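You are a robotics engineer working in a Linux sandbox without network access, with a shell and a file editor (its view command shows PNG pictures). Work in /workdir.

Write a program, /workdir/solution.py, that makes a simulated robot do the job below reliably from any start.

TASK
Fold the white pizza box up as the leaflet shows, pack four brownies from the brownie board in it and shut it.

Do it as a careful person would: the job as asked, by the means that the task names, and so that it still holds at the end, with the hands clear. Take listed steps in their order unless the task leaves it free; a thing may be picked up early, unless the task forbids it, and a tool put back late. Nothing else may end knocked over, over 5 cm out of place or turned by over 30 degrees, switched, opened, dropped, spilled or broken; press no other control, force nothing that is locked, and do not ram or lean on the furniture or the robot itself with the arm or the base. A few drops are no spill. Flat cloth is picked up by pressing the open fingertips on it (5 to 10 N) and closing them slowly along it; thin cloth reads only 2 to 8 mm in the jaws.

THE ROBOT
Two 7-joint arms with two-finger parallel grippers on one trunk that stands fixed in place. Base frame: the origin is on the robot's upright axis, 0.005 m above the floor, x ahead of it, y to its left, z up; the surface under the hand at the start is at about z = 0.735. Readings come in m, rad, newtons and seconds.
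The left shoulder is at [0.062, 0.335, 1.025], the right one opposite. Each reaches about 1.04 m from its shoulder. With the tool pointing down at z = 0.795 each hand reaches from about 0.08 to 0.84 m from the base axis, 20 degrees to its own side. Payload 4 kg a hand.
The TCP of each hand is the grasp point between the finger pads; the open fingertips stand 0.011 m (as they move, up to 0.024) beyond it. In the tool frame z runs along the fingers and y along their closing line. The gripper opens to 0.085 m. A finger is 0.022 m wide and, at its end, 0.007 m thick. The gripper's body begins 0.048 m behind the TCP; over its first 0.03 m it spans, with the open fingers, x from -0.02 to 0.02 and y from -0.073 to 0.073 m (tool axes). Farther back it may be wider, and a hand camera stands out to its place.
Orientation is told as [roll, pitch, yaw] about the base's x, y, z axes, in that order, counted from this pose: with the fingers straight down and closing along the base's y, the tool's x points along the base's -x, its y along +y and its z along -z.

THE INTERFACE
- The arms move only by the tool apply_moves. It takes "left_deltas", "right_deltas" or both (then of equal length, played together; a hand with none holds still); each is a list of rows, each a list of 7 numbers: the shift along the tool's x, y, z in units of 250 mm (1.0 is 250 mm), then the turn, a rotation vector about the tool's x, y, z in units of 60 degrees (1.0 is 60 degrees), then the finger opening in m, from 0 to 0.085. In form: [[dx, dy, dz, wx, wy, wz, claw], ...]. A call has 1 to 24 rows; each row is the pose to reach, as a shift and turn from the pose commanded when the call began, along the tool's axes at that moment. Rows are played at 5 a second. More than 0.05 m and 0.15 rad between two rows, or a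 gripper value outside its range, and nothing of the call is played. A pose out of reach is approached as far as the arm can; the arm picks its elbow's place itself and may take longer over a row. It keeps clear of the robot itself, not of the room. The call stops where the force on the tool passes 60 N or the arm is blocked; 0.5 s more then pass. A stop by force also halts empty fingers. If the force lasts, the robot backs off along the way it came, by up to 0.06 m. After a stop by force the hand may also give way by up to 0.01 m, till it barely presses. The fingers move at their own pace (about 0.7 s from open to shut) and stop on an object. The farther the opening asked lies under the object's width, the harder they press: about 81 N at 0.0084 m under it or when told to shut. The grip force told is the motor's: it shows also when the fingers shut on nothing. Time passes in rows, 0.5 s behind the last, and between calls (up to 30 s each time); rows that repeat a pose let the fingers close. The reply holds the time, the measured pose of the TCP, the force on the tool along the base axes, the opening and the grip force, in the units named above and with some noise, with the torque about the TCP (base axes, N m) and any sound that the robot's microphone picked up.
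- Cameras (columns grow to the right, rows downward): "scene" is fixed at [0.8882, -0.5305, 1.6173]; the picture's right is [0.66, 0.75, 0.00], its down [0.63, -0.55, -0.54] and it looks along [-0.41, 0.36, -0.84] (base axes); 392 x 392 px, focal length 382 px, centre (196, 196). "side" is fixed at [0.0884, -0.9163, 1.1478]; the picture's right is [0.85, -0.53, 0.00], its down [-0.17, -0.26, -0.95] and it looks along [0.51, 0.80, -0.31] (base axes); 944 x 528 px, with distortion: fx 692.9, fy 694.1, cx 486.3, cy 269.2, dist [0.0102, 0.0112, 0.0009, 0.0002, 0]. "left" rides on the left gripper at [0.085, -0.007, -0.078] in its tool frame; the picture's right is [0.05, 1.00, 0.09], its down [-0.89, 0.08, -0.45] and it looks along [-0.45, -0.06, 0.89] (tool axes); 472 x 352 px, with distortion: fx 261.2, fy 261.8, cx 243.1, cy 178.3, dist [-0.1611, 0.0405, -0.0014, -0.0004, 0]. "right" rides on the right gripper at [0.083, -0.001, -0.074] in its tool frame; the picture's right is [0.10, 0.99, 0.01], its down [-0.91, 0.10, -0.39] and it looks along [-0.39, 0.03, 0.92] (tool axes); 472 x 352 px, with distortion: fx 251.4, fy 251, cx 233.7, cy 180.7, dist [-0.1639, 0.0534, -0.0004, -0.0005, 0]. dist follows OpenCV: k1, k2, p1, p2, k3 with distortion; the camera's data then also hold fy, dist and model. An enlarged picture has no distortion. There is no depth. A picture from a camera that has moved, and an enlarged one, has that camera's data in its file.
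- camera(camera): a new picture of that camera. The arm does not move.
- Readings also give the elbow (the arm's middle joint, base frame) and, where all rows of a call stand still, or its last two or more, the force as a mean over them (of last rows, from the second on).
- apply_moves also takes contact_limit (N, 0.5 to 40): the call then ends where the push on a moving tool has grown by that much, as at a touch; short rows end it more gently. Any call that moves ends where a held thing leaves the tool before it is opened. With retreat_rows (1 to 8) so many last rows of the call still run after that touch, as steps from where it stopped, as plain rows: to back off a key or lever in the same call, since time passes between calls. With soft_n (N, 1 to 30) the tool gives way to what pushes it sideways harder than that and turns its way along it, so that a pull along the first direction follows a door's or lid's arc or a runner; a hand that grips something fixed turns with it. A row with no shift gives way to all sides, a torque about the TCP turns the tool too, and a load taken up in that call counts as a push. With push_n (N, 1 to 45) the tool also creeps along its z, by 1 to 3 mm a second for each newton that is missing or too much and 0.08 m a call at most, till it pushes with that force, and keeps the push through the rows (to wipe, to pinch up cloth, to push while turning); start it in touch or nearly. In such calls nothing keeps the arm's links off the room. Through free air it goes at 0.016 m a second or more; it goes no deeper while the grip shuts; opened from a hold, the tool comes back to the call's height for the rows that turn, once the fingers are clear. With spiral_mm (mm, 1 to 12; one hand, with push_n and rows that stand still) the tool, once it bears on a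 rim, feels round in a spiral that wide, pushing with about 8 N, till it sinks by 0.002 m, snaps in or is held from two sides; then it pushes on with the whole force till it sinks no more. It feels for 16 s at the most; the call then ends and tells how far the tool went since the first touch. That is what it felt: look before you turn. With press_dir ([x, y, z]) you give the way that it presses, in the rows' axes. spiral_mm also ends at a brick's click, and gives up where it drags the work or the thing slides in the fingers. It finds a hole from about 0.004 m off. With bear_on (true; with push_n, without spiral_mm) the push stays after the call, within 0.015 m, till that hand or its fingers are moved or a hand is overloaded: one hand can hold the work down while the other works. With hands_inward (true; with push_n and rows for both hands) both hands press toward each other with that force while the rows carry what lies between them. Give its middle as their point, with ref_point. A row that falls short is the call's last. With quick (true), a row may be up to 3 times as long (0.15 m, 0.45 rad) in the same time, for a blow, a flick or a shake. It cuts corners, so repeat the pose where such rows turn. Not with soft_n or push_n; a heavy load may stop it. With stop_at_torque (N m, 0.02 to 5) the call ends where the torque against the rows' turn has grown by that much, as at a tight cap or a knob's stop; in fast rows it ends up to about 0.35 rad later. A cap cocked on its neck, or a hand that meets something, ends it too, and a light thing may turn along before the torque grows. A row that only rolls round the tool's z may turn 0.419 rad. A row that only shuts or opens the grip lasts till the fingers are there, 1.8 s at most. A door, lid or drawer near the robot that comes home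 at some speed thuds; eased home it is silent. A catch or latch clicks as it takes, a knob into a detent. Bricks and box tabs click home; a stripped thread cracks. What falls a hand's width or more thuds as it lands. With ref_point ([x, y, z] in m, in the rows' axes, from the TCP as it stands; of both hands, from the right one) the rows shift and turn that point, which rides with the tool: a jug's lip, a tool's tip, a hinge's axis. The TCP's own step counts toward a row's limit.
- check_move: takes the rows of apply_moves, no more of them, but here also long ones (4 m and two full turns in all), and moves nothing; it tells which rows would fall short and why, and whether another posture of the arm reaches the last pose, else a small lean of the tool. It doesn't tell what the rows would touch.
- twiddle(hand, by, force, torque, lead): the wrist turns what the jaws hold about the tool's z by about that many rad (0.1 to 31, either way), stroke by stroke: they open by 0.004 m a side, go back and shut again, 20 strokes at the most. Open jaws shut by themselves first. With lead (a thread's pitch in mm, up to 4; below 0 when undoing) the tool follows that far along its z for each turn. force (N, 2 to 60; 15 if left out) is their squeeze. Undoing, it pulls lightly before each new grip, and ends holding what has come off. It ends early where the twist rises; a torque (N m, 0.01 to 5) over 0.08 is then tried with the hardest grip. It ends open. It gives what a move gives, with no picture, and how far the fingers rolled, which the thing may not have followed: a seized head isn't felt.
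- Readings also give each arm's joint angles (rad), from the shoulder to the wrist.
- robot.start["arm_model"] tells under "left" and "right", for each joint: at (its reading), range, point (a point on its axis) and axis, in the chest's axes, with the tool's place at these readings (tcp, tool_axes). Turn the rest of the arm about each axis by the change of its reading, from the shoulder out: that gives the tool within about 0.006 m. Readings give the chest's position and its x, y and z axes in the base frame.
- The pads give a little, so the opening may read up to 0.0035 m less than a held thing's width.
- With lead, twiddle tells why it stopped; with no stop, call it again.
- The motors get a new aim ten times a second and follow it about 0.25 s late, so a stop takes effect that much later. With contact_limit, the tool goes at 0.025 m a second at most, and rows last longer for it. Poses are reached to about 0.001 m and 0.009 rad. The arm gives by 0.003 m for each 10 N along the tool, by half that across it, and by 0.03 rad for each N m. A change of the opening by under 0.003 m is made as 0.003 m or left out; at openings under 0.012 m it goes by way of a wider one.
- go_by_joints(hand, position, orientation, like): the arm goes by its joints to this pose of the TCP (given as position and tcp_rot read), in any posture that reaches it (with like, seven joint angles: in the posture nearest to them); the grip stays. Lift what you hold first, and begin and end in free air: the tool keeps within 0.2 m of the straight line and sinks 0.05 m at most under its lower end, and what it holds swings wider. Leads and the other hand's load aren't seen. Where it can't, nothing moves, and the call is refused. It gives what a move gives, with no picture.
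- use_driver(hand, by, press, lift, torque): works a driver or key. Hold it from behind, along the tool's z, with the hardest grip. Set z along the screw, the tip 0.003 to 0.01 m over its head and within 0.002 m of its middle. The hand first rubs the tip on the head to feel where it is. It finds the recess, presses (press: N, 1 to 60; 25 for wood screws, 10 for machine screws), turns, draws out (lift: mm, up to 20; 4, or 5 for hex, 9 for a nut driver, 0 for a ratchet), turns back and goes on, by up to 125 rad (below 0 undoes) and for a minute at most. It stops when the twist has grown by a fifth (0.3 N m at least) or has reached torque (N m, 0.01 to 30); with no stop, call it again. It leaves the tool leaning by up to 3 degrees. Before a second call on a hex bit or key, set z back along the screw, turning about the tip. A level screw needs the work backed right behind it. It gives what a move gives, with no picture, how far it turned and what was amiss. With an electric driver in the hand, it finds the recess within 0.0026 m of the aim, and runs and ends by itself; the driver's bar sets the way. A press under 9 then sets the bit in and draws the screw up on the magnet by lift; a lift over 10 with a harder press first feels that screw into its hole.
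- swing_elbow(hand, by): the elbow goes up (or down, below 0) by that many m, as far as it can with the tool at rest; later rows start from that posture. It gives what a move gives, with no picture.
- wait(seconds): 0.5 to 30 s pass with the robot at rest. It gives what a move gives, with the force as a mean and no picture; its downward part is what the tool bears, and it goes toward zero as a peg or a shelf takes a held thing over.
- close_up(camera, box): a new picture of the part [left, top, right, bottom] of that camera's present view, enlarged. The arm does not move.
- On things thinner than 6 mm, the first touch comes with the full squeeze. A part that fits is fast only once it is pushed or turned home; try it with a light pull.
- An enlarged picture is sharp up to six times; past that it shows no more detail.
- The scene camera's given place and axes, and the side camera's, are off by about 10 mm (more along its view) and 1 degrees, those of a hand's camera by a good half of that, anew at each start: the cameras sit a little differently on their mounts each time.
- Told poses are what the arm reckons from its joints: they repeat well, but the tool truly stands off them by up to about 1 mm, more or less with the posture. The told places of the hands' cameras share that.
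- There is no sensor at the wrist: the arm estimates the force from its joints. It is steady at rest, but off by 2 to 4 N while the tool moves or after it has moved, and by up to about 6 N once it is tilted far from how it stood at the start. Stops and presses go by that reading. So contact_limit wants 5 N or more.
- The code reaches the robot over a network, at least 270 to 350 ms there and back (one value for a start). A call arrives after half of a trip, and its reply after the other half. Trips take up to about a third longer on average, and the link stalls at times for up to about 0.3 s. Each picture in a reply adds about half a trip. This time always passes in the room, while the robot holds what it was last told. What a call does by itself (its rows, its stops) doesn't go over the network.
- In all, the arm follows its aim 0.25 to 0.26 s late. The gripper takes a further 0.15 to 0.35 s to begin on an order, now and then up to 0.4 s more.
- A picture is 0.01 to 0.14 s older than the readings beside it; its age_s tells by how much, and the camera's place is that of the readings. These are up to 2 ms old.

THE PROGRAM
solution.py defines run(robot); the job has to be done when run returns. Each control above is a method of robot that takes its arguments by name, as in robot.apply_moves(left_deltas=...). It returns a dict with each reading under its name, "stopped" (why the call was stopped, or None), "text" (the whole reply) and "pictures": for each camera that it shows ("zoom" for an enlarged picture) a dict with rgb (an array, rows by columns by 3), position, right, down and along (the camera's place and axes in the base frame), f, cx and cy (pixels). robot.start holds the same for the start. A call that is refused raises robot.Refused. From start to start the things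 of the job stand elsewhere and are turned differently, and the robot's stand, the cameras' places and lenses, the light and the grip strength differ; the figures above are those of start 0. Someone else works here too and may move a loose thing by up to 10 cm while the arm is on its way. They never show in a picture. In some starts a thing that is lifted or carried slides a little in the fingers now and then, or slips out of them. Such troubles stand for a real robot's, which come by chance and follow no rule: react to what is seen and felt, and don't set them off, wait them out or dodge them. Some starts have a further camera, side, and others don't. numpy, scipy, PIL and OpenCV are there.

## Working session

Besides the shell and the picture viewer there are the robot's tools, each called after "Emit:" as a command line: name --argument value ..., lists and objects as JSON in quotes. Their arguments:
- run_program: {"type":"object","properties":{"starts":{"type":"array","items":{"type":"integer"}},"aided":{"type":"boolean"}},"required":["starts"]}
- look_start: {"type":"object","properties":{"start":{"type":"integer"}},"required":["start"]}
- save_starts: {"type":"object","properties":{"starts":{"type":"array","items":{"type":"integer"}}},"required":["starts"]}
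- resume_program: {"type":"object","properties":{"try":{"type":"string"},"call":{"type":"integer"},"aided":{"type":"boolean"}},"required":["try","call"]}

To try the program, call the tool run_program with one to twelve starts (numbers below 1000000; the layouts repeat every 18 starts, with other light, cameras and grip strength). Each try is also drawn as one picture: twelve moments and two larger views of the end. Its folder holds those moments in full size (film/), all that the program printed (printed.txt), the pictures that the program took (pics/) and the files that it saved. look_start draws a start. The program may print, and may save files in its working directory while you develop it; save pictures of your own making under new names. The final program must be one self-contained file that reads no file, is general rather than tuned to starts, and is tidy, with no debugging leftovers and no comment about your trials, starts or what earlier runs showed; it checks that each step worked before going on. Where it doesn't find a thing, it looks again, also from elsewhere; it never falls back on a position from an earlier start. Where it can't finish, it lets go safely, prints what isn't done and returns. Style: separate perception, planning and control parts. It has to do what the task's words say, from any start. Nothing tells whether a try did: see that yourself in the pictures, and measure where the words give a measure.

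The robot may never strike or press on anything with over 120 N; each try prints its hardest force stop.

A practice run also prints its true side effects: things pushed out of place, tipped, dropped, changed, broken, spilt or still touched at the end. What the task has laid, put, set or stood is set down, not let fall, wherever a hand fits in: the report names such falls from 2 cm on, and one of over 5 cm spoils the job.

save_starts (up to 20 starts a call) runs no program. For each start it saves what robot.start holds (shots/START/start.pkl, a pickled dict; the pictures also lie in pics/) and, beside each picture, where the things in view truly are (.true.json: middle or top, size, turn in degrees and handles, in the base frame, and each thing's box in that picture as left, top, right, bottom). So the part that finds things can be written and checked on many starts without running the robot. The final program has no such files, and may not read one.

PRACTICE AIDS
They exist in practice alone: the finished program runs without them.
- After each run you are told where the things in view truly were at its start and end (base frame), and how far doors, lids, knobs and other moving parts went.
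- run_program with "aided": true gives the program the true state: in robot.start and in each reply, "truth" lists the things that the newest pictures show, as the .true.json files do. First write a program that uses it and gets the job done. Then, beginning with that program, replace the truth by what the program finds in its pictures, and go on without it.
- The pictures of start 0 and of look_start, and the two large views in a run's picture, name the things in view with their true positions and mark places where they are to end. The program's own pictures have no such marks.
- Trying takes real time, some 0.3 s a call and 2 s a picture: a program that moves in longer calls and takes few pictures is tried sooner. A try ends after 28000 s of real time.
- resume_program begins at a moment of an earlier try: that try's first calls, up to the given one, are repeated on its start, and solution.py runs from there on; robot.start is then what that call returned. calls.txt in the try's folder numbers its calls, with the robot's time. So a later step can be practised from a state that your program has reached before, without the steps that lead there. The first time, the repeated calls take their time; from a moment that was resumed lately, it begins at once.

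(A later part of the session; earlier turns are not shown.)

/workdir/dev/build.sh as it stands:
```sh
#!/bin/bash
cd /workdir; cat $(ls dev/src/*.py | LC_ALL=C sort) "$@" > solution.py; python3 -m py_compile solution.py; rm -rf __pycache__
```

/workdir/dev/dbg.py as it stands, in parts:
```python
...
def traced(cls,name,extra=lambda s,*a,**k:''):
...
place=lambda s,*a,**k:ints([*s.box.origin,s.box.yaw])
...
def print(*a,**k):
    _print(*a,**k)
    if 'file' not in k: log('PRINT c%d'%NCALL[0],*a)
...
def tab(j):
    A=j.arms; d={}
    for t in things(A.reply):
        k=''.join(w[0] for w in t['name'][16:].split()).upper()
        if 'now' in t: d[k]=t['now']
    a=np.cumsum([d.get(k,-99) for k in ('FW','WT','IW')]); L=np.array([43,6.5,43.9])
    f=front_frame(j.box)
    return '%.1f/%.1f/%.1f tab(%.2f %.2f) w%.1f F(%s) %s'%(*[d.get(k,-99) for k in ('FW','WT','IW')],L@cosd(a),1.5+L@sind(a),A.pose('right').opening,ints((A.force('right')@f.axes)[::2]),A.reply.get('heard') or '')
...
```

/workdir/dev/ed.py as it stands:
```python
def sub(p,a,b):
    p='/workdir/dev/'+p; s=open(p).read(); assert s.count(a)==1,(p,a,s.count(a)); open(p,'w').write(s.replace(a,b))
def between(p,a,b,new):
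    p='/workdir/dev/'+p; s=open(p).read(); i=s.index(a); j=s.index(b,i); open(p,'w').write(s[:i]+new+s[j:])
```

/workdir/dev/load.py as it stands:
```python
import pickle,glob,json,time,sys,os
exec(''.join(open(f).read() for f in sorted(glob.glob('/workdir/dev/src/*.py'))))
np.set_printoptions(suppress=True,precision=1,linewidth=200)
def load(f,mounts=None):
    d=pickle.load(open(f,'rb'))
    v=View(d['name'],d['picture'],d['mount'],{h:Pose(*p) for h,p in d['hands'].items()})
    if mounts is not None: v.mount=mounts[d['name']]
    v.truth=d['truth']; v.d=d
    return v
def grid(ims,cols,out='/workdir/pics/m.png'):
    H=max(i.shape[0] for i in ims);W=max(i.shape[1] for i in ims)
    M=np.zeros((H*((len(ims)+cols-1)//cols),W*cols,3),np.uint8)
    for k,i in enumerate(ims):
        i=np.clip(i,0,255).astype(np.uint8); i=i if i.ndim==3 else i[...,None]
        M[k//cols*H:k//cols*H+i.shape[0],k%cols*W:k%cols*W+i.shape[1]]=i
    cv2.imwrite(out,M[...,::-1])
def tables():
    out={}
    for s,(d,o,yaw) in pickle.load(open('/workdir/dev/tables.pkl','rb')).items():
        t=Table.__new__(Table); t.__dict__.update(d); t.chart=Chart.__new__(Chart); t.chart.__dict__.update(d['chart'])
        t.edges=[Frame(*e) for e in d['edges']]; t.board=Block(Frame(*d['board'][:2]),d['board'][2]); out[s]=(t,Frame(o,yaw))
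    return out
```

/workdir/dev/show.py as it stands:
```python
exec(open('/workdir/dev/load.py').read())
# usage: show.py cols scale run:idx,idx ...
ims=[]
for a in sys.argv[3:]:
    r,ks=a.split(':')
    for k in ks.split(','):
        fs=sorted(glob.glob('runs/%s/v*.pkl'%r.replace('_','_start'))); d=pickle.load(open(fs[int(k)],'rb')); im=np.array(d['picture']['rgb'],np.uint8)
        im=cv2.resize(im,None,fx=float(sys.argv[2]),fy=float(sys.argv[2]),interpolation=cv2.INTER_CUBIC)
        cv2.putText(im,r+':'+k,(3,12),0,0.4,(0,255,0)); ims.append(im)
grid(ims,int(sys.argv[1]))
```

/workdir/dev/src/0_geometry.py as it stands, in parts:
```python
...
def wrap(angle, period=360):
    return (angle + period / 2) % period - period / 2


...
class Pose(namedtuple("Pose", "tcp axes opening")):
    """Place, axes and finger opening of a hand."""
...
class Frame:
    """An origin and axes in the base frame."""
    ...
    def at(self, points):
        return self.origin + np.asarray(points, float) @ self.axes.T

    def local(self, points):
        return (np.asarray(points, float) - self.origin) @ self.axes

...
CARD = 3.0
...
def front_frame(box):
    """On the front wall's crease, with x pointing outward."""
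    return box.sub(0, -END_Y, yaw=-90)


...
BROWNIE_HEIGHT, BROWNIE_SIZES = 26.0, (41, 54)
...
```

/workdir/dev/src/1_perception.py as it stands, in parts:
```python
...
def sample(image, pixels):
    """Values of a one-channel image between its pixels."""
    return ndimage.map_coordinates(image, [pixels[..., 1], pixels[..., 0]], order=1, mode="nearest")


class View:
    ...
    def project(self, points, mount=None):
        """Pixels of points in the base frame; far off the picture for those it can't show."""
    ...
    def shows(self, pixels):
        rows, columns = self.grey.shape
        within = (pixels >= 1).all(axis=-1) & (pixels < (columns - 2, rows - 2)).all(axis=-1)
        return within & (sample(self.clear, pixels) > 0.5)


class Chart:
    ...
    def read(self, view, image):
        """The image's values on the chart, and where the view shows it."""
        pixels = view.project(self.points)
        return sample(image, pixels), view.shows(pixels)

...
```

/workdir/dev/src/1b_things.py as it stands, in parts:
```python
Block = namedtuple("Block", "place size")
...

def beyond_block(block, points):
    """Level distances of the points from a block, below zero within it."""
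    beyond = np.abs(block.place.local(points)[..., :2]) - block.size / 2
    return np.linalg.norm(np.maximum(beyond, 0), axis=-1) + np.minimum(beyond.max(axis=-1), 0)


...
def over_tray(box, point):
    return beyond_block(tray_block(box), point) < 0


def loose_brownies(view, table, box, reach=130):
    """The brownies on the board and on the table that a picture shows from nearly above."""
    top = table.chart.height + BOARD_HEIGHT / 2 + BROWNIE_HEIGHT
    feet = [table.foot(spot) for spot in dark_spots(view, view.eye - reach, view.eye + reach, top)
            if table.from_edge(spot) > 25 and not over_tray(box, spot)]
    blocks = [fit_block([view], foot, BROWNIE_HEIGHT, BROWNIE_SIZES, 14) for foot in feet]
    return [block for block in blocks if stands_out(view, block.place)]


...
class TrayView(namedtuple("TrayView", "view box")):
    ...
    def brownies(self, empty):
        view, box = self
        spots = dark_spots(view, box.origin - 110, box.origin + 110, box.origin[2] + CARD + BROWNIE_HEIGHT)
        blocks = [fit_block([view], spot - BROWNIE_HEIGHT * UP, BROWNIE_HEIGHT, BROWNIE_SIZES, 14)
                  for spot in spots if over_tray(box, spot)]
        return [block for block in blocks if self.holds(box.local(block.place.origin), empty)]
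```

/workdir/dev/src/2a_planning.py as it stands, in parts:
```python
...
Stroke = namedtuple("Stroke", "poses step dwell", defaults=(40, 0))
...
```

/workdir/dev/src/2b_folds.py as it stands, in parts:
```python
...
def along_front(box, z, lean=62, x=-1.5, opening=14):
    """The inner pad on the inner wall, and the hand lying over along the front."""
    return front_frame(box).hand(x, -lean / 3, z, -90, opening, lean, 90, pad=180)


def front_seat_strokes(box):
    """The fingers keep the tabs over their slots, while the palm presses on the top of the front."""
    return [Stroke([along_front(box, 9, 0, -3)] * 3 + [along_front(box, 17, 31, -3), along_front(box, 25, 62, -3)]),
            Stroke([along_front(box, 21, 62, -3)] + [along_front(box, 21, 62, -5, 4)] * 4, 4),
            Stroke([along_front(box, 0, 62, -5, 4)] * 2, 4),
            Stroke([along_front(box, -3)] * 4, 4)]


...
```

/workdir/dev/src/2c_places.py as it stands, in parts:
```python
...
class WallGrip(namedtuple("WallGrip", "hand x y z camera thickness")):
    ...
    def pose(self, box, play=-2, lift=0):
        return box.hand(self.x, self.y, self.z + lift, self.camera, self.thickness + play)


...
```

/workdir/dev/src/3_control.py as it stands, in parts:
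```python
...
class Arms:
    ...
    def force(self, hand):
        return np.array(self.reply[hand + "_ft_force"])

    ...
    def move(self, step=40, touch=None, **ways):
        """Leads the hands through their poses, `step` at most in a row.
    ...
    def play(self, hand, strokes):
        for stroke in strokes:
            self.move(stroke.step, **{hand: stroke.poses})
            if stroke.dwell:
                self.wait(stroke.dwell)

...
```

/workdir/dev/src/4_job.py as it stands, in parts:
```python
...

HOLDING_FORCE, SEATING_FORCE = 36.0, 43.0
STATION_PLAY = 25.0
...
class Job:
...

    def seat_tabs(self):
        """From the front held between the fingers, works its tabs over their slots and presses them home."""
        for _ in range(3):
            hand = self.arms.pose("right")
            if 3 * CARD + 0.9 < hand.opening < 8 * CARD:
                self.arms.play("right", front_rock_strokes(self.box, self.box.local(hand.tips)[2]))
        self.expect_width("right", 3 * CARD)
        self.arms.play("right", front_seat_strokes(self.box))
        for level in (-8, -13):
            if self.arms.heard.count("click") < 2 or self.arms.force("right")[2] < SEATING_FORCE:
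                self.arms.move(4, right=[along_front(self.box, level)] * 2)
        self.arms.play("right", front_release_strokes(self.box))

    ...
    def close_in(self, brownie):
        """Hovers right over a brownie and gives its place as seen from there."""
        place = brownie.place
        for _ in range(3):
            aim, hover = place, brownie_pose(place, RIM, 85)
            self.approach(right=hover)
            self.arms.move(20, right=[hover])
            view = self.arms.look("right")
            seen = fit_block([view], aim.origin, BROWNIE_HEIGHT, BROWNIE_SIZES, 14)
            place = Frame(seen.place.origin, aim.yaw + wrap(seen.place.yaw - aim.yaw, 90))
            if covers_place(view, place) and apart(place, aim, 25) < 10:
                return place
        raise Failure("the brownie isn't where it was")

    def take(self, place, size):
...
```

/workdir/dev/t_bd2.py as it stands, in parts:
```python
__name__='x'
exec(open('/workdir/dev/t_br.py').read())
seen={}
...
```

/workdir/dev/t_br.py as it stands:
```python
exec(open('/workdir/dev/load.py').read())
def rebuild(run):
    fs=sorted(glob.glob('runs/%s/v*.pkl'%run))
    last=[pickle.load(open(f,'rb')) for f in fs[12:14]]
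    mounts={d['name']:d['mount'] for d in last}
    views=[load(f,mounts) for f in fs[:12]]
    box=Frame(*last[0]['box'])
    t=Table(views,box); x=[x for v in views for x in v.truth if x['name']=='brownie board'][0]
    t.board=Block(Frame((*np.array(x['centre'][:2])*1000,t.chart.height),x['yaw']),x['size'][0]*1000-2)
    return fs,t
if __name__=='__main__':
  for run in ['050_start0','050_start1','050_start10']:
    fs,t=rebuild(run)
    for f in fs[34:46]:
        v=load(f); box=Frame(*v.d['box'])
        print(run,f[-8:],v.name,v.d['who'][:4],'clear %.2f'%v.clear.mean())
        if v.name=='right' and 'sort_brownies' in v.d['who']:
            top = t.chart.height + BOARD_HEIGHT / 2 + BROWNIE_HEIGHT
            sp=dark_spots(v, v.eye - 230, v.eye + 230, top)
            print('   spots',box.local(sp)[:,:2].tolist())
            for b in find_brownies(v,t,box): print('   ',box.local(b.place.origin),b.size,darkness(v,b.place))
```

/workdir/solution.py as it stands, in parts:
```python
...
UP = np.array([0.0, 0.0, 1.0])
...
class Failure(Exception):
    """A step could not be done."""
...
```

```bash
cd /workdir; cat > /tmp/e.py <<'E'
exec(open('dev/ed.py').read())
sub('src/2b_folds.py','''            Stroke([along_front(box, 0, 62, -5, 4)] * 2, 4),
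            Stroke([along_front(box, -3)] * 4, 4)]
''','''            Stroke([along_front(box, 0, 62, -5, 4)] * 2, 4)]
''')
sub('src/4_job.py','HOLDING_FORCE, SEATING_FORCE = 36.0, 43.0','HOLDING_FORCE, SEATING_FORCE = 36.0, 46.0')
sub('src/4_job.py','''    def seat_tabs(self):
''','''    def press_front(self, x, opening):
        """Sets the fingers while the palm bears on the front, and then brings its push up to the full."""
        level = self.box.local(self.arms.commanded["right"].tips)[2]
        for rows in (4, 2, 2):
            self.arms.move(4, right=[along_front(self.box, level, x=x, opening=opening)] * rows)
            missing = SEATING_FORCE - self.arms.force("right")[2]
            if missing < 2.5:
                break
            level = max(level - missing / 2, -13)

    def seat_tabs(self):
''')
sub('src/4_job.py','''        self.arms.play("right", front_seat_strokes(self.box))
        for level in (-8, -13):
            if self.arms.heard.count("click") < 2 or self.arms.force("right")[2] < SEATING_FORCE:
                self.arms.move(4, right=[along_front(self.box, level)] * 2)
''','''        self.box = self.box.sub(0, -CARD - front_frame(self.box).local(self.arms.pose("right").tips)[0])
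        self.arms.play("right", front_seat_strokes(self.box))
        # Squeezed, the inner wall can't sink; let loose, it springs off the slots. So the fingers only just ease.
        for _ in range(3):
            if self.arms.heard.count("click") < 2:
                self.press_front(-5, 4)
                self.press_front(-7, 3 * CARD + 1.2)
        self.press_front(-1.5, 14)
''')
E
python3 /tmp/e.py; grep -n "^CARD\|CARD =" dev/src/*.py; cat >> dev/dbg.py <<'E'
traced(Job,'press_front',lambda s,x,o:'o%.0f l%.0f z%.0f '%(o,s.box.local(s.arms.commanded['right'].tips)[2],s.box.local(s.arms.pose('right').tips)[2])+tab(s))
E
ls runs | grep -E "_start116"; grep -E "tab\(|click|locate" runs/177_start113/log.txt | head -12 | cut -c1-80
```

```text
dev/src/0_geometry.py:128:CARD = 3.0
168_start116
175_start116
176_start116
c33 t72 v15 locate 0.97 e(0.5 0.4 0.7 0.0) 
c54 t123 v19 locate 1.00 e(-0.5 -0.3 0.7 -0.5) 
c64 t151 v21 locate 1.00 e(-0.5 0.5 0.7 -0.2) 
c85 t204 v25 locate 1.00 e(0.1 0.3 0.7 -0.4) 
c109 t258 v29 locate 1.00 e(-0.3 0.3 0.7 0.6) 
c131 t306 v33 locate 1.00 e(-0.1 0.7 0.7 0.5) 
c146 t340 v37 locate 1.00 e(0.6 0.7 0.7 0.5) 
c175 t392 v41 play r w17.1 g61 z22 88.5/93.9/65.5 tab(-21.88 3.54) w17.1 F(-3,22
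c179 t398 v41 play r w11.0 g48 z23 89.6/70.3/104.3 tab(-10.24 3.06) w11.0 F(-5,-
c183 t403 v41 play r w9.1 g32 z23 90.0/69.8/110.3 tab(-6.02 2.84) w9.1 F(-5,-4) 
  ! c184 click, click
c187 t413 v41 play r w14.4 g0 z18 89.3/92.5/86.5 tab(-7.27 0.41) w14.4 F(-4,41) 
```

```bash
cd /workdir; python3 dev/resume.py 177_120:66:357,177_113:37:183 'j.seat_tabs(); _print(open("log.txt").read())'
```

```text
[('177_120:66:357', 706.8), ('177_113:37:183', 403.8)]
```

Emit:
resume_program --try "177_start120" --call 357 --aided true

```text
start 120: the program ran to its end; ended at 730 s after 11 calls; force stops 0; side effects: treat box is still touched; picture: runs/180_start120/film.png
truly, at the start (base frame, m): white pizza box middle [0.452, 0.145, 0.75], turned -70.0 degrees; brownie middle [0.512, -0.245, 0.773], turned -44.0 degrees; white pizza box inside top [0.453, 0.146, 0.752], turned -70.0 degrees; brownie middle [0.548, -0.108, 0.773], turned -62.0 degrees; brownie middle [0.475, -0.09, 0.773], turned 179.0 degrees; brownie middle [0.422, -0.172, 0.773], turned -33.0 degrees; white pizza box back wall middle [0.544, 0.179, 0.75], turned to -0.0 degrees (shut 90.0, open 0.0); white pizza box left back ear middle [0.507, 0.28, 0.75], turned to 0.0 degrees (shut 90.0, open 0.0); white pizza box right back ear middle [0.58, 0.077, 0.75], turned to 0.0 degrees (shut 90.0, open 0.0); white pizza box lid middle [0.632, 0.21, 0.75], turned to 0.0 degrees (shut 90.0, open 0.0); white pizza box left side middle [0.415, 0.247, 0.75], turned to 0.0 degrees (shut 90.0, open 0.0); brownie board middle [0.499, -0.161, 0.755], turned 73.0 degrees; white pizza box right side middle [0.488, 0.044, 0.75], turned to 0.0 degrees (shut 90.0, open 0.0); white pizza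 box left lid wing middle [0.601, 0.304, 0.75], turned to 0.0 degrees (shut 90.0, open 0.0); white pizza box right lid wing middle [0.668, 0.119, 0.75], turned to 0.0 degrees (shut 90.0, open 0.0); white pizza box front wall middle [0.359, 0.112, 0.75], turned to -0.0 degrees (shut 90.0, open 0.0)
truly, at the end (base frame, m): white pizza box middle [0.509, 0.18, 0.75], turned -95.0 degrees; brownie middle [0.512, -0.245, 0.773], turned -44.0 degrees; white pizza box inside top [0.51, 0.18, 0.752], turned -95.0 degrees; brownie middle [0.548, -0.108, 0.773], turned -62.0 degrees; brownie middle [0.475, -0.09, 0.773], turned 179.0 degrees; brownie middle [0.422, -0.172, 0.773], turned -33.0 degrees; white pizza box wall top middle [0.435, 0.186, 0.794], turned to 87.4 degrees (shut 90.0, open 0.0); white pizza box back wall middle [0.607, 0.173, 0.751], turned to 0.0 degrees (shut 90.0, open 0.0); white pizza box left back ear middle [0.585, 0.237, 0.772], turned to 92.7 degrees (shut 90.0, open 0.0); white pizza box right back ear middle [0.576, 0.112, 0.772], turned to 92.5 degrees (shut 90.0, open 0.0); white pizza box inner wall middle [0.439, 0.186, 0.773], turned to 91.6 degrees (shut 90.0, open 0.0); white pizza box front wall middle [0.432, 0.187, 0.772], turned to 89.3 degrees (shut 90.0, open 0.0); white pizza box left side middle [0.516, 0.267, 0.772], turned to 89.1 degrees (shut 90.0, open 0.0); white pizza box left front ear middle [0.44, 0.246, 0.772], turned to 89.5 degrees (shut 90.0, open 0.0); white pizza box right side middle [0.502, 0.094, 0.772], turned to 89.1 degrees (shut 90.0, open 0.0); white pizza box lid middle [0.699, 0.165, 0.751], turned to -0.0 degrees (shut 90.0, open 0.0)
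truly, parts that move: white pizza box back wall turns from 90 (shut) to 0 (open) degrees: -0 at the start, -0 to 0.1 on the way, 0 at the end; white pizza box left back ear turns from 90 (shut) to 0 (open) degrees: 0 at the start, 0 to 92.7 on the way, 92.7 at the end; white pizza box right back ear turns from 90 (shut) to 0 (open) degrees: 0 at the start, 0 to 92.6 on the way, 92.5 at the end; white pizza box lid turns from 90 (shut) to 0 (open) degrees: 0 at the start, -0.1 to 0 on the way, -0 at the end; white pizza box left side turns from 90 (shut) to 0 (open) degrees: 0 at the start, 0 to 89.1 on the way, 89.1 at the end; white pizza box right side turns from 90 (shut) to 0 (open) degrees: 0 at the start, 0 to 89.5 on the way, 89.1 at the end; white pizza box left lid wing turns from 90 (shut) to 0 (open) degrees: 0 at the start, 0 to 0 on the way, 0 at the end; white pizza box right lid wing turns from 90 (shut) to 0 (open) degrees: 0 at the start, 0 to 0 on the way, 0 at the end
177_120:66:357
c3 t714 v0 play r w9.1 g68 z25 90.5/60.4/119.1 tab(-6.05 3.76) w9.1 F(8,37)  e(1.5 -0.1 -0.5 0.3) FW=90 IW=119 LBE=92 LFE=89 LS=87 RBE=92 RS=87 WT=60
c5 t717 v0 press_front o4 l-5 z25 90.5/60.5/119.0 tab(-6.06 3.75) w9.1 F(9,45)  e(1.5 -0.1 -0.5 0.3) 
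  ! c7 click, click
c7 t720 v0 press_front o10 l-7 z21 90.0/80.0/100.5 tab(-6.02 1.73) w10.1 F(6,44) click, click e(1.5 -0.1 -0.5 -0.7) IW=100 WT=80
c9 t723 v0 press_front o14 l-9 z20 89.8/89.3/91.3 tab(-6.04 0.70) w14.1 F(-4,45)  e(1.5 -0.1 -0.5 -0.7) IW=91 WT=89
c11 t729 v0 play r w22.4 g0 z74 89.3/87.4/91.6 tab(-7.27 0.99) w22.4 F(1,-1)  e(1.5 -0.1 -0.5 -0.7)
```

```bash
cd /workdir; python3 dev/show.py 2 1.0 177_123:85,86,88 177_126:86; grep -E "close_in" runs/177_start123/log.txt | head -8
```

```text
c299 t681 v66 close_in (-1,1,14 y-3 s46.5/48 t0)(0,1,14 y0 s45.1/48 t0) e(-0.5 0.0 0.8 -0.4) 
c327 t729 v73 close_in (0,0,14 y0 s45.6/48 t0)(0,-1,14 y0 s45.6/48 t0) e(-0.5 -0.0 0.8 -0.4) 
c356 t781 v80 close_in (1,0,14 y0 s45.1/48 t0)(0,0,14 y-1 s44.6/48 t0) e(-0.5 0.1 0.8 -0.3) 
c393 t841 v89 close_in (2,-1,14 y0 s45.6/48 t0)(14,0,14 y1 s45.6/48 t0) e(-0.3 0.2 0.8 -0.3) 
c414 t870 v96 close_in (1,0,14 y0 s46.0/48 t0)(14,0,14 y2 s45.6/48 t0) e(-0.5 0.3 0.8 -0.3) 
c435 t900 v103 close_in (1,0,14 y-1 s45.6/48 t0)(14,-1,14 y0 s45.6/48 t0) e(-0.3 0.2 0.8 -0.3) 
c456 t931 v110 close_in (2,-1,14 y0 s45.6/48 t0)(14,0,14 y0 s45.6/48 t0) e(-0.3 0.4 0.8 -0.4) 
c477 t961 v117 close_in (2,0,14 y0 s45.1/48 t0)(14,0,14 y0 s45.6/48 t0) e(-0.2 0.5 0.8 -0.3) 
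```

View /workdir/pics/m.png

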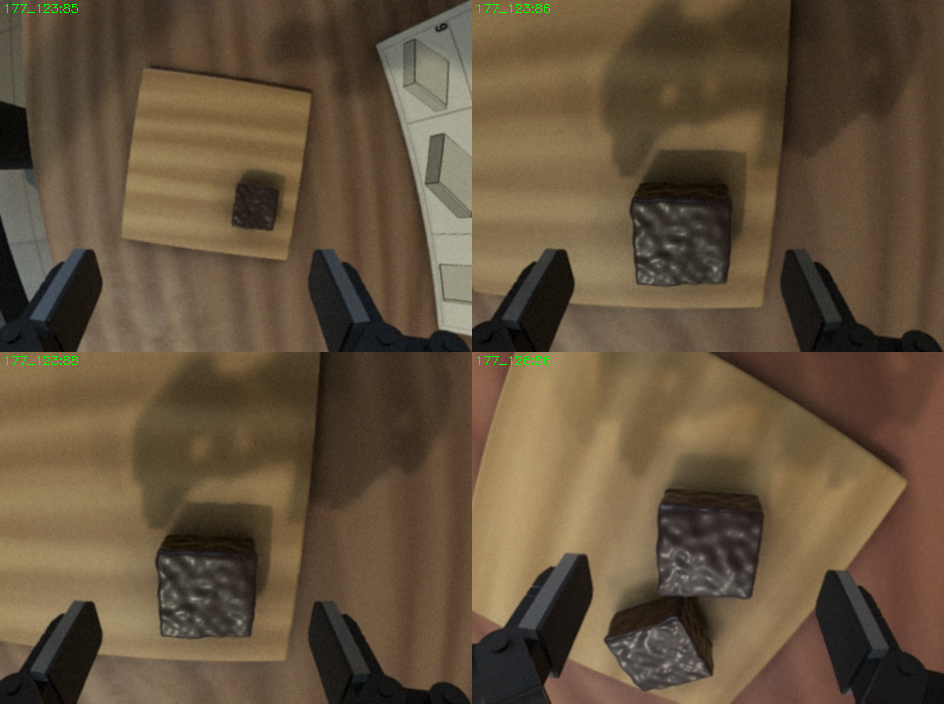

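```bash
cd /workdir; cat dev/load.py | head -30; cat > /tmp/idx.py <<'E'
import glob,pickle,collections
out=[]
for d in sorted(glob.glob('runs/1[3-7]*_start*')):
    for f in sorted(glob.glob(d+'/v*.pkl')):
        try: x=pickle.load(open(f,'rb'))
        except Exception: continue
        w=x['who']
        if x.get('truth') and ('close_in' in w or 'seek_brownies' in w): out.append((f,'close' if 'close_in' in w else 'seek'))
pickle.dump(out,open('/tmp/brviews.pkl','wb'))
print(collections.Counter((f[5:8],k) for f,k in out))
E
time python3 /tmp/idx.py
```

```text
import pickle,glob,json,time,sys,os
exec(''.join(open(f).read() for f in sorted(glob.glob('/workdir/dev/src/*.py'))))
np.set_printoptions(suppress=True,precision=1,linewidth=200)
def load(f,mounts=None):
    d=pickle.load(open(f,'rb'))
    v=View(d['name'],d['picture'],d['mount'],{h:Pose(*p) for h,p in d['hands'].items()})
    if mounts is not None: v.mount=mounts[d['name']]
    v.truth=d['truth']; v.d=d
    return v
def grid(ims,cols,out='/workdir/pics/m.png'):
    H=max(i.shape[0] for i in ims);W=max(i.shape[1] for i in ims)
    M=np.zeros((H*((len(ims)+cols-1)//cols),W*cols,3),np.uint8)
    for k,i in enumerate(ims):
        i=np.clip(i,0,255).astype(np.uint8); i=i if i.ndim==3 else i[...,None]
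        M[k//cols*H:k//cols*H+i.shape[0],k%cols*W:k%cols*W+i.shape[1]]=i
    cv2.imwrite(out,M[...,::-1])
def tables():
    out={}
    for s,(d,o,yaw) in pickle.load(open('/workdir/dev/tables.pkl','rb')).items():
        t=Table.__new__(Table); t.__dict__.update(d); t.chart=Chart.__new__(Chart); t.chart.__dict__.update(d['chart'])
        t.edges=[Frame(*e) for e in d['edges']]; t.board=Block(Frame(*d['board'][:2]),d['board'][2]); out[s]=(t,Frame(o,yaw))
    return out
Counter({('177', 'close'): 115, ('177', 'seek'): 73, ('142', 'close'): 71, ('142', 'seek'): 65, ('169', 'seek'): 58, ('131', 'close'): 54, ('152', 'close'): 50, ('131', 'seek'): 48, ('152', 'seek'): 48, ('169', 'close'): 40, ('130', 'close'): 4})
real	0m15.244s
user	0m1.255s
sys	0m1.985s
```

```bash
cd /workdir; cat > /tmp/fb.py <<'E'
__name__='x'
exec(open('dev/t_br.py').read())
L=pickle.load(open('/tmp/brviews.pkl','rb'))
rng=np.random.default_rng(0)
cases=[]
import collections
n=collections.Counter()
for f,k in L:
    if '177_start123' in f and int(f[-7:-4])>100: continue
    v=load(f)
    for t in v.truth:
        if t['name']!='brownie' or t.get('tilt',0)>5: continue
        c=np.array(t['centre'])*1000
        ref=Pose(*v.d['hands']['right']).tips if k=='close' else v.eye
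        if np.linalg.norm((c-ref)[:2])<(20 if k=='close' else 130):
            foot=c-[0,0,14]; 
            cases.append((f,k,v,foot,t,np.r_[rng.uniform(-3,3,2),0]))
print(len(cases))
def make(signed,blue,power=0.5,region=0):
  def fit_block(views, foot, height, sizes, play):
    cell = sizes[0] / 90
    steps = np.arange(-sizes[1] / 2 - play, sizes[1] / 2 + play, cell)
    band = np.linspace(-0.4, 0.4, 15) * sizes[0]
    def edge_strength(frame):
        strength = 0
        for view, level in itertools.product(views, (0, height)):
            pixels = view.project(frame.at(np.concatenate(np.meshgrid(steps, band, level), axis=-1)))
            colours = np.array([sample(view.rgb[..., k], pixels) for k in range(3)])
            slopes = ndimage.gaussian_filter1d(colours - blue * colours[2], 1.3, order=1) * view.shows(pixels)
            in_sight = (level > 0) | (np.sign(steps) * (frame.local(view.eye)[0] - steps) > 0)
            m=np.median(slopes, axis=1)
            w=np.where(m[0]*np.sign(steps)>0,1,signed)
            strength = strength + np.linalg.norm(m, axis=0) * in_sight*w
        return strength**power
    def best_at(frame):
        strengths = np.array([edge_strength(frame), edge_strength(frame.sub(0, 0, yaw=90))])
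        pairs = [strengths[:, :-span] + strengths[:, span:] for span in range(90, int(sizes[1] / cell))]
        pair = max(pairs, key=lambda both: both.max(axis=1).sum())
        size = (len(steps) - pair.shape[1]) * cell
        return pair.max(axis=1).sum(), Block(frame.sub(*(steps[pair.argmax(axis=1)] + size / 2)), size)
    block = Block(Frame(foot), 0)
    for turns in (range(0, 90, 3), range(-4, 5)):
        block = max((best_at(block.place.sub(0, 0, yaw=by)) for by in turns), key=lambda found: found[0])[1]
    return block
  return fit_block
def ev(name,fb,play=14,kinds=('close','seek')):
  for kind in kinds:
    E=[];bad=[];S=[]
    for f,k,v,foot,t,d in cases:
        if k!=kind: continue
        b=fb([v],foot+d,BROWNIE_HEIGHT,BROWNIE_SIZES,play)
        e=np.linalg.norm((b.place.origin-foot)[:2]); y=abs(wrap(b.place.yaw-t['yaw'],90)); E.append(e); S.append(t['size'][0]*1000-b.size)
        if e>5 or y>7: bad.append('%s:%.0f/%.0f'%(f[5:-4].replace('start','').replace('/v',':'),e,y))
    print(name,kind,len(E),'med %.2f p95 %.2f size %.2f+-%.2f'%(np.median(E),np.percentile(E,95),np.mean(S),np.std(S)),len(bad),bad[:12],flush=True)
if len(sys.argv)>1: exec(sys.argv[1])
E
time python3 /tmp/fb.py "ev('old',fit_block); ev('signed.3',make(0.3,0.6)); ev('signed0',make(0,0.6)); ev('play6',fit_block,5,['close'])"
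```

```text
918
old close 259 med 0.94 p95 2.26 size 2.75+-0.95 6 ['152_99:064:7/1', '177_123:086:14/1', '177_123:088:14/1', '177_123:093:13/1', '177_123:095:13/2', '177_123:100:13/2']
old seek 659 med 1.07 p95 6.06 size 1.68+-2.07 50 ['142_88:063:7/3', '169_113:078:6/6', '169_113:086:6/1', '169_113:092:6/15', '169_113:092:6/3', '169_113:093:15/16', '169_113:093:7/2', '169_113:099:5/7', '169_113:100:9/14', '169_113:100:7/3', '169_113:107:6/12', '169_113:107:6/6']
signed.3 close 259 med 0.94 p95 4.25 size 2.22+-1.75 0 []
signed.3 seek 659 med 1.07 p95 6.65 size 1.69+-1.97 57 ['142_88:063:7/3', '169_113:078:6/6', '169_113:086:6/18', '169_113:086:6/1', '169_113:092:6/15', '169_113:092:11/2', '169_113:093:9/13', '169_113:093:7/2', '169_113:099:7/1', '169_113:100:9/14', '169_113:100:7/3', '169_113:107:6/12']
signed0 close 259 med 0.94 p95 4.25 size 2.22+-1.75 0 []
signed0 seek 659 med 1.07 p95 6.65 size 1.69+-1.97 57 ['142_88:063:7/3', '169_113:078:6/6', '169_113:086:6/18', '169_113:086:6/1', '169_113:092:6/15', '169_113:092:11/2', '169_113:093:9/13', '169_113:093:7/2', '169_113:099:7/1', '169_113:100:9/14', '169_113:100:7/3', '169_113:107:6/12']
play6 close 259 med 0.97 p95 2.02 size 2.78+-0.75 0 []
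real	6m19.416s
user	6m11.700s
sys	0m2.784s
```

```bash
cd /workdir; sed -i 's/w=np.where(m\[0\]\*np.sign(steps)>0,1,signed)/w=np.where((m[0]*np.sign(steps)>0)|((level>0)\&(np.sign(steps) * (frame.local(view.eye)[0] - steps) > 0)),1,signed)/' /tmp/fb.py; sed -i "s/if '177_start123' in f and int(f\[-7:-4\])>100: continue/if '177_start123' in f and int(f[-7:-4])>100 or '169_' in f: continue/" /tmp/fb.py; (python3 /tmp/fb.py "ev('sil0',make(0,0.6))" > /tmp/o1 &  python3 /tmp/fb.py "ev('old',fit_block)" > /tmp/o2; wait); cat /tmp/o1 /tmp/o2
```

```text
800
old close 219 med 0.92 p95 2.27 size 2.65+-0.95 6 ['152_99:064:7/1', '177_123:086:14/1', '177_123:088:14/1', '177_123:093:14/0', '177_123:095:13/1', '177_123:100:13/1']
old seek 581 med 0.99 p95 2.12 size 2.21+-0.99 4 ['142_88:063:7/3', '177_124:064:7/4', '177_124:078:6/1', '177_126:085:6/1']
```

```bash
cd /workdir; sleep 20; cat /tmp/o1; python3 /tmp/fb.py "ev('sil0',make(0,0.6))"; free -m
```

```text
800
sil0 close 219 med 0.90 p95 2.21 size 2.69+-0.73 0 []
sil0 seek 581 med 0.98 p95 2.15 size 2.20+-1.04 5 ['142_88:063:7/3', '177_124:064:7/4', '177_124:071:6/2', '177_124:078:6/1', '177_126:085:6/1']
               total        used        free      shared  buff/cache   available
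Mem:            3984         385        3474          13         364        3598
Swap:              0           0           0
```

```bash
cd /workdir; cat > /tmp/e.py <<'E'
exec(open('dev/ed.py').read())
sub('src/1b_things.py','''def fit_block(views, foot, height, sizes, play):
    """The square block whose edges show best, standing within `play` of `foot`."""''','''def fit_block(views, foot, height, sizes, play, dark=False):
    """The square block whose edges show best within `play` of `foot`; a `dark` one has to be so along its outline."""''')
sub('src/1b_things.py','''            in_sight = (level > 0) | (np.sign(steps) * (frame.local(view.eye)[0] - steps) > 0)
            strength = strength + np.linalg.norm(np.median(slopes, axis=1), axis=0) * in_sight
''','''            slopes = np.median(slopes, axis=1)
            side_shows = np.sign(steps) * (frame.local(view.eye)[0] - steps) > 0
            outline = (slopes[0] * steps > 0) | (not dark)
            counts = side_shows | outline if level > 0 else side_shows & outline
            strength = strength + np.linalg.norm(slopes, axis=0) * counts
''')
sub('src/1b_things.py','''def beyond_block(block, points):''','''def fit_brownie(view, foot):
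    return fit_block([view], foot, BROWNIE_HEIGHT, BROWNIE_SIZES, 14, dark=True)


def beyond_block(block, points):''')
sub('src/1b_things.py','''    blocks = [fit_block([view], foot, BROWNIE_HEIGHT, BROWNIE_SIZES, 14) for foot in feet]''','''    blocks = [fit_brownie(view, foot) for foot in feet]''')
sub('src/1b_things.py','''        blocks = [fit_block([view], spot - BROWNIE_HEIGHT * UP, BROWNIE_HEIGHT, BROWNIE_SIZES, 14)
                  for spot in spots if over_tray(box, spot)]''','''        blocks = [fit_brownie(view, spot - BROWNIE_HEIGHT * UP) for spot in spots if over_tray(box, spot)]''')
sub('src/4_job.py','fit_block([view], aim.origin, BROWNIE_HEIGHT, BROWNIE_SIZES, 14)','fit_brownie(view, aim.origin)')
sub('src/4_job.py','''                return place
        raise Failure("the brownie isn't where it was")''','''                return place
        self.blocked_grasps.append(brownie.place)
        raise Failure("the brownie isn't where it was")''')
E
python3 /tmp/e.py; grep -n "def best_grasp" -A32 dev/src/2c_places.py; python3 /tmp/fb.py "ev('new',lambda vs,f,*a:fit_brownie(vs[0],f),kinds=['close'])"; dev/build.sh; awk 'length>120' solution.py; python3 -m pyflakes solution.py 2>&1 | head
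```

```text
150:def best_grasp(table, box, brownies, others, blocked):
151-    """The brownie to take next, its place turned so that the fingers have most room on its x.
152-
153-    Grasps like those that were blocked count less, and so do brownies that have to be carried over others.
154-    """
155-    def merit(brownie):
156-        place, fingers = brownie.place, fingers_round(brownie)
157-        rooms = [beyond_block(other, fingers).min() for other in all_but(others, brownie)]
158-        rooms += [20, np.abs(beyond_block(tray_block(box), fingers)).min(),
159-                  margin(table, "right", [brownie_pose(place, height, 70) for height in (45, 70)])]
160-        room = min(rooms) - 15 * sum(apart(place, other, 0) < 25 and abs(wrap(place.yaw - other.yaw, 180)) < 45
161-                                     for other in blocked)
162-        turned = abs(wrap(place.yaw - box.yaw))
163-        if over_tray(box, place.origin):
164-            return room - 10 * max(turned - 50, 0)
165-        way = np.linspace(place.origin, box.origin, 20)
166-        crosses = any(beyond_block(other, way).min() < 40 for other in all_but(brownies, brownie))
167-        camera_over_tray = over_tray(box, place.at((0, 50, 0)))
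168-        return room - grip_raise(table, brownie) / 2 - turned / 30 - 8 * camera_over_tray - 8 * crosses
169-
170-    ways = [Block(place.sub(0, 0, yaw=by), size) for place, size in brownies for by in range(0, 360, 90)]
171-    return max(ways, key=merit)
800
new close 219 med 0.90 p95 2.21 size 2.69+-0.73 0 []
python3.13: No module named pyflakes
```

Emit:
run_program --starts '[129,130,131,132,133,134,135,136,137,138,139,140]'

```text
start 129: the simulator could not run this start; take another

start 130: the simulator could not run this start; take another

start 131: the simulator could not run this start; take another

start 132: the simulator could not run this start; take another

start 133: the simulator could not run this start; take another

start 134: the simulator could not run this start; take another

start 135: the simulator could not run this start; take another

start 136: the simulator could not run this start; take another

start 137: the simulator could not run this start; take another

start 138: the simulator could not run this start; take another

start 139: the simulator could not run this start; take another

start 140: the simulator could not run this start; take another
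```

```bash
cd /workdir; python3 -c "
import importlib.util as u; s=u.spec_from_file_location('s','solution.py'); m=u.module_from_spec(s); s.loader.exec_module(m); print('loads',m.run)"; rm -rf __pycache__; ls runs | tail -4; df -h /workdir /tmp | cat; du -sh runs; free -m; ps aux --sort=-rss | head -4 | cut -c1-150
```

```text
loads <function run at 0x7f50be18cc20>
177_start128
178_start120
179_start120
180_start120
Filesystem      Size  Used Avail Use% Mounted on
/dev/vda        252G   12G   70G  15% /
/dev/vda        252G   12G   70G  15% /
11G	runs
               total        used        free      shared  buff/cache   available
Mem:            3984         440        3339          13         462        3544
Swap:              0           0           0
USER       PID %CPU %MEM    VSZ   RSS TTY      STAT START   TIME COMMAND
root         1  0.3  0.3  68452 15692 ?        S<Ll Jan04   6:35 /process_api --firecracker-init --addr 0.0.0.0:2024 --max-ws-buffer-size 32768 --bloc
agent    25953  0.0  0.1   7112  4180 ?        R    19:47   0:00 ps aux --sort=-rss
```

Emit:
run_program --starts '[141,142]'

```text
start 141: the program ran to its end; ended at 935 s after 420 calls; force stops 0; side effects: none; picture: runs/182_start141/film.png
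truly, at the start (base frame, m): white pizza box middle [0.482, 0.128, 0.741], turned 10.0 degrees; brownie middle [0.586, -0.201, 0.765], turned 129.0 degrees; white pizza box inside top [0.482, 0.129, 0.742], turned 10.0 degrees; brownie middle [0.454, -0.223, 0.765], turned -31.0 degrees; brownie middle [0.483, -0.138, 0.765], turned -109.0 degrees; brownie middle [0.545, -0.27, 0.765], turned -23.0 degrees; white pizza box right side middle [0.589, 0.146, 0.741], turned to 0.0 degrees (shut 90.0, open 0.0); white pizza box back wall middle [0.466, 0.224, 0.741], turned to -0.0 degrees (shut 90.0, open 0.0); white pizza box right back ear middle [0.572, 0.242, 0.741], turned to 0.0 degrees (shut 90.0, open 0.0); white pizza box front wall middle [0.498, 0.031, 0.741], turned to -0.0 degrees (shut 90.0, open 0.0); white pizza box right front ear middle [0.605, 0.047, 0.741], turned to -0.0 degrees (shut 90.0, open 0.0); white pizza box left side middle [0.375, 0.11, 0.741], turned to 0.0 degrees (shut 90.0, open 0.0); white pizza box wall top middle [0.502, 0.006, 0.741], turned to -0.0 degrees (shut 90.0, open 0.0); white pizza box left back ear middle [0.359, 0.206, 0.741], turned to 0.0 degrees (shut 90.0, open 0.0); white pizza box lid middle [0.45, 0.316, 0.741], turned to 0.0 degrees (shut 90.0, open 0.0); white pizza box right lid wing middle [0.547, 0.335, 0.741], turned to 0.0 degrees (shut 90.0, open 0.0)
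truly, at the end (base frame, m): white pizza box middle [0.452, 0.169, 0.741], turned -30.0 degrees; brownie middle [0.439, 0.216, 0.756], turned -120.0 degrees; white pizza box inside top [0.453, 0.171, 0.742], turned -30.0 degrees; brownie middle [0.5, 0.18, 0.756], turned -30.0 degrees; brownie middle [0.409, 0.164, 0.756], turned 150.0 degrees; brownie middle [0.47, 0.128, 0.756], turned -30.0 degrees; brownie board middle [0.515, -0.214, 0.745], turned -113.0 degrees; white pizza box left back ear middle [0.435, 0.264, 0.762], turned to 89.3 degrees (shut 90.0, open 0.0); white pizza box back wall middle [0.491, 0.236, 0.763], turned to 87.2 degrees (shut 90.0, open 0.0); white pizza box lid middle [0.456, 0.175, 0.781], turned to 95.4 degrees (shut 90.0, open 0.0); white pizza box left lid wing middle [0.385, 0.214, 0.764], turned to 92.9 degrees (shut 90.0, open 0.0); white pizza box right back ear middle [0.543, 0.201, 0.762], turned to 89.3 degrees (shut 90.0, open 0.0); white pizza box left side middle [0.377, 0.213, 0.763], turned to 89.6 degrees (shut 90.0, open 0.0); white pizza box right lid wing middle [0.525, 0.133, 0.764], turned to 92.4 degrees (shut 90.0, open 0.0); white pizza box right side middle [0.527, 0.126, 0.763], turned to 89.6 degrees (shut 90.0, open 0.0); white pizza box wall top middle [0.416, 0.105, 0.784], turned to 89.9 degrees (shut 90.0, open 0.0)
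truly, parts that move: white pizza box right side turns from 90 (shut) to 0 (open) degrees: 0 at the start, 0 to 135.7 on the way, 89.6 at the end; white pizza box back wall turns from 90 (shut) to 0 (open) degrees: -0 at the start, -0.2 to 87.2 on the way, 87.2 at the end; white pizza box right back ear turns from 90 (shut) to 0 (open) degrees: 0 at the start, -2.7 to 171.9 on the way, 89.3 at the end; white pizza box front wall turns from 90 (shut) to 0 (open) degrees: -0 at the start, -0 to 91.9 on the way, 89.3 at the end; white pizza box right front ear turns from 90 (shut) to 0 (open) degrees: -0 at the start, -2.7 to 143.8 on the way, 89.5 at the end; white pizza box left side turns from 90 (shut) to 0 (open) degrees: 0 at the start, 0 to 136.9 on the way, 89.6 at the end; white pizza box wall top turns from 90 (shut) to 0 (open) degrees: -0 at the start, -0 to 97.9 on the way, 89.9 at the end; white pizza box left back ear turns from 90 (shut) to 0 (open) degrees: 0 at the start, -5.2 to 171.7 on the way, 89.3 at the end
The box is folded, packed and shut.

start 142: the program ran to its end; ended at 911 s after 431 calls; force stops 0; side effects: none; picture: runs/182_start142/film.png
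truly, at the start (base frame, m): white pizza box middle [0.431, 0.138, 0.748], turned -51.0 degrees; brownie middle [0.508, -0.102, 0.771], turned 119.0 degrees; white pizza box inside top [0.432, 0.139, 0.75], turned -51.0 degrees; brownie middle [0.397, -0.096, 0.771], turned 73.0 degrees; brownie middle [0.375, -0.206, 0.771], turned -39.0 degrees; brownie middle [0.501, -0.191, 0.771], turned 40.0 degrees; white pizza box back wall middle [0.507, 0.2, 0.748], turned to -0.0 degrees (shut 90.0, open 0.0); white pizza box left back ear middle [0.439, 0.283, 0.748], turned to 0.0 degrees (shut 90.0, open 0.0); white pizza box lid middle [0.58, 0.258, 0.748], turned to 0.0 degrees (shut 90.0, open 0.0); white pizza box left lid wing middle [0.52, 0.336, 0.748], turned to 0.0 degrees (shut 90.0, open 0.0); white pizza box right back ear middle [0.574, 0.115, 0.748], turned to 0.0 degrees (shut 90.0, open 0.0); white pizza box left side middle [0.363, 0.222, 0.748], turned to 0.0 degrees (shut 90.0, open 0.0); white pizza box right lid wing middle [0.643, 0.183, 0.748], turned to 0.0 degrees (shut 90.0, open 0.0); white pizza box right side middle [0.498, 0.054, 0.748], turned to 0.0 degrees (shut 90.0, open 0.0); brownie board middle [0.441, -0.168, 0.752], turned -89.0 degrees; white pizza box lid flap middle [0.649, 0.313, 0.748], turned to 0.0 degrees (shut 90.0, open 0.0)
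truly, at the end (base frame, m): white pizza box middle [0.451, 0.191, 0.748], turned -30.0 degrees; brownie middle [0.438, 0.24, 0.763], turned 60.0 degrees; white pizza box inside top [0.452, 0.193, 0.75], turned -30.0 degrees; brownie middle [0.498, 0.205, 0.763], turned -30.0 degrees; brownie middle [0.409, 0.188, 0.763], turned 150.0 degrees; brownie middle [0.469, 0.154, 0.763], turned 60.0 degrees; white pizza box left back ear middle [0.433, 0.286, 0.77], turned to 89.4 degrees (shut 90.0, open 0.0); brownie board middle [0.441, -0.168, 0.752], turned -89.0 degrees; white pizza box back wall middle [0.489, 0.259, 0.77], turned to 87.8 degrees (shut 90.0, open 0.0); white pizza box lid middle [0.454, 0.197, 0.788], turned to 94.5 degrees (shut 90.0, open 0.0); white pizza box right back ear middle [0.541, 0.224, 0.77], turned to 89.4 degrees (shut 90.0, open 0.0); white pizza box left lid wing middle [0.382, 0.236, 0.772], turned to 90.8 degrees (shut 90.0, open 0.0); white pizza box left side middle [0.376, 0.235, 0.77], turned to 89.5 degrees (shut 90.0, open 0.0); box leaflet middle [0.746, -0.369, 0.879], turned -88.0 degrees; white pizza box right lid wing middle [0.524, 0.155, 0.772], turned to 91.5 degrees (shut 90.0, open 0.0); white pizza box right side middle [0.526, 0.148, 0.77], turned to 89.5 degrees (shut 90.0, open 0.0)
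truly, parts that move: white pizza box back wall turns from 90 (shut) to 0 (open) degrees: -0 at the start, -0.2 to 88.4 on the way, 87.8 at the end; white pizza box left back ear turns from 90 (shut) to 0 (open) degrees: 0 at the start, -10.9 to 172 on the way, 89.4 at the end; white pizza box lid turns from 90 (shut) to 0 (open) degrees: 0 at the start, 0 to 94.5 on the way, 94.5 at the end; white pizza box left lid wing turns from 90 (shut) to 0 (open) degrees: 0 at the start, 0 to 172 on the way, 90.8 at the end; white pizza box right back ear turns from 90 (shut) to 0 (open) degrees: 0 at the start, -14.9 to 172 on the way, 89.4 at the end; white pizza box left side turns from 90 (shut) to 0 (open) degrees: 0 at the start, 0 to 139.6 on the way, 89.5 at the end; white pizza box right lid wing turns from 90 (shut) to 0 (open) degrees: 0 at the start, 0 to 172 on the way, 91.5 at the end; white pizza box right side turns from 90 (shut) to 0 (open) degrees: 0 at the start, 0 to 141.5 on the way, 89.5 at the end
The box is folded, packed and shut.
```

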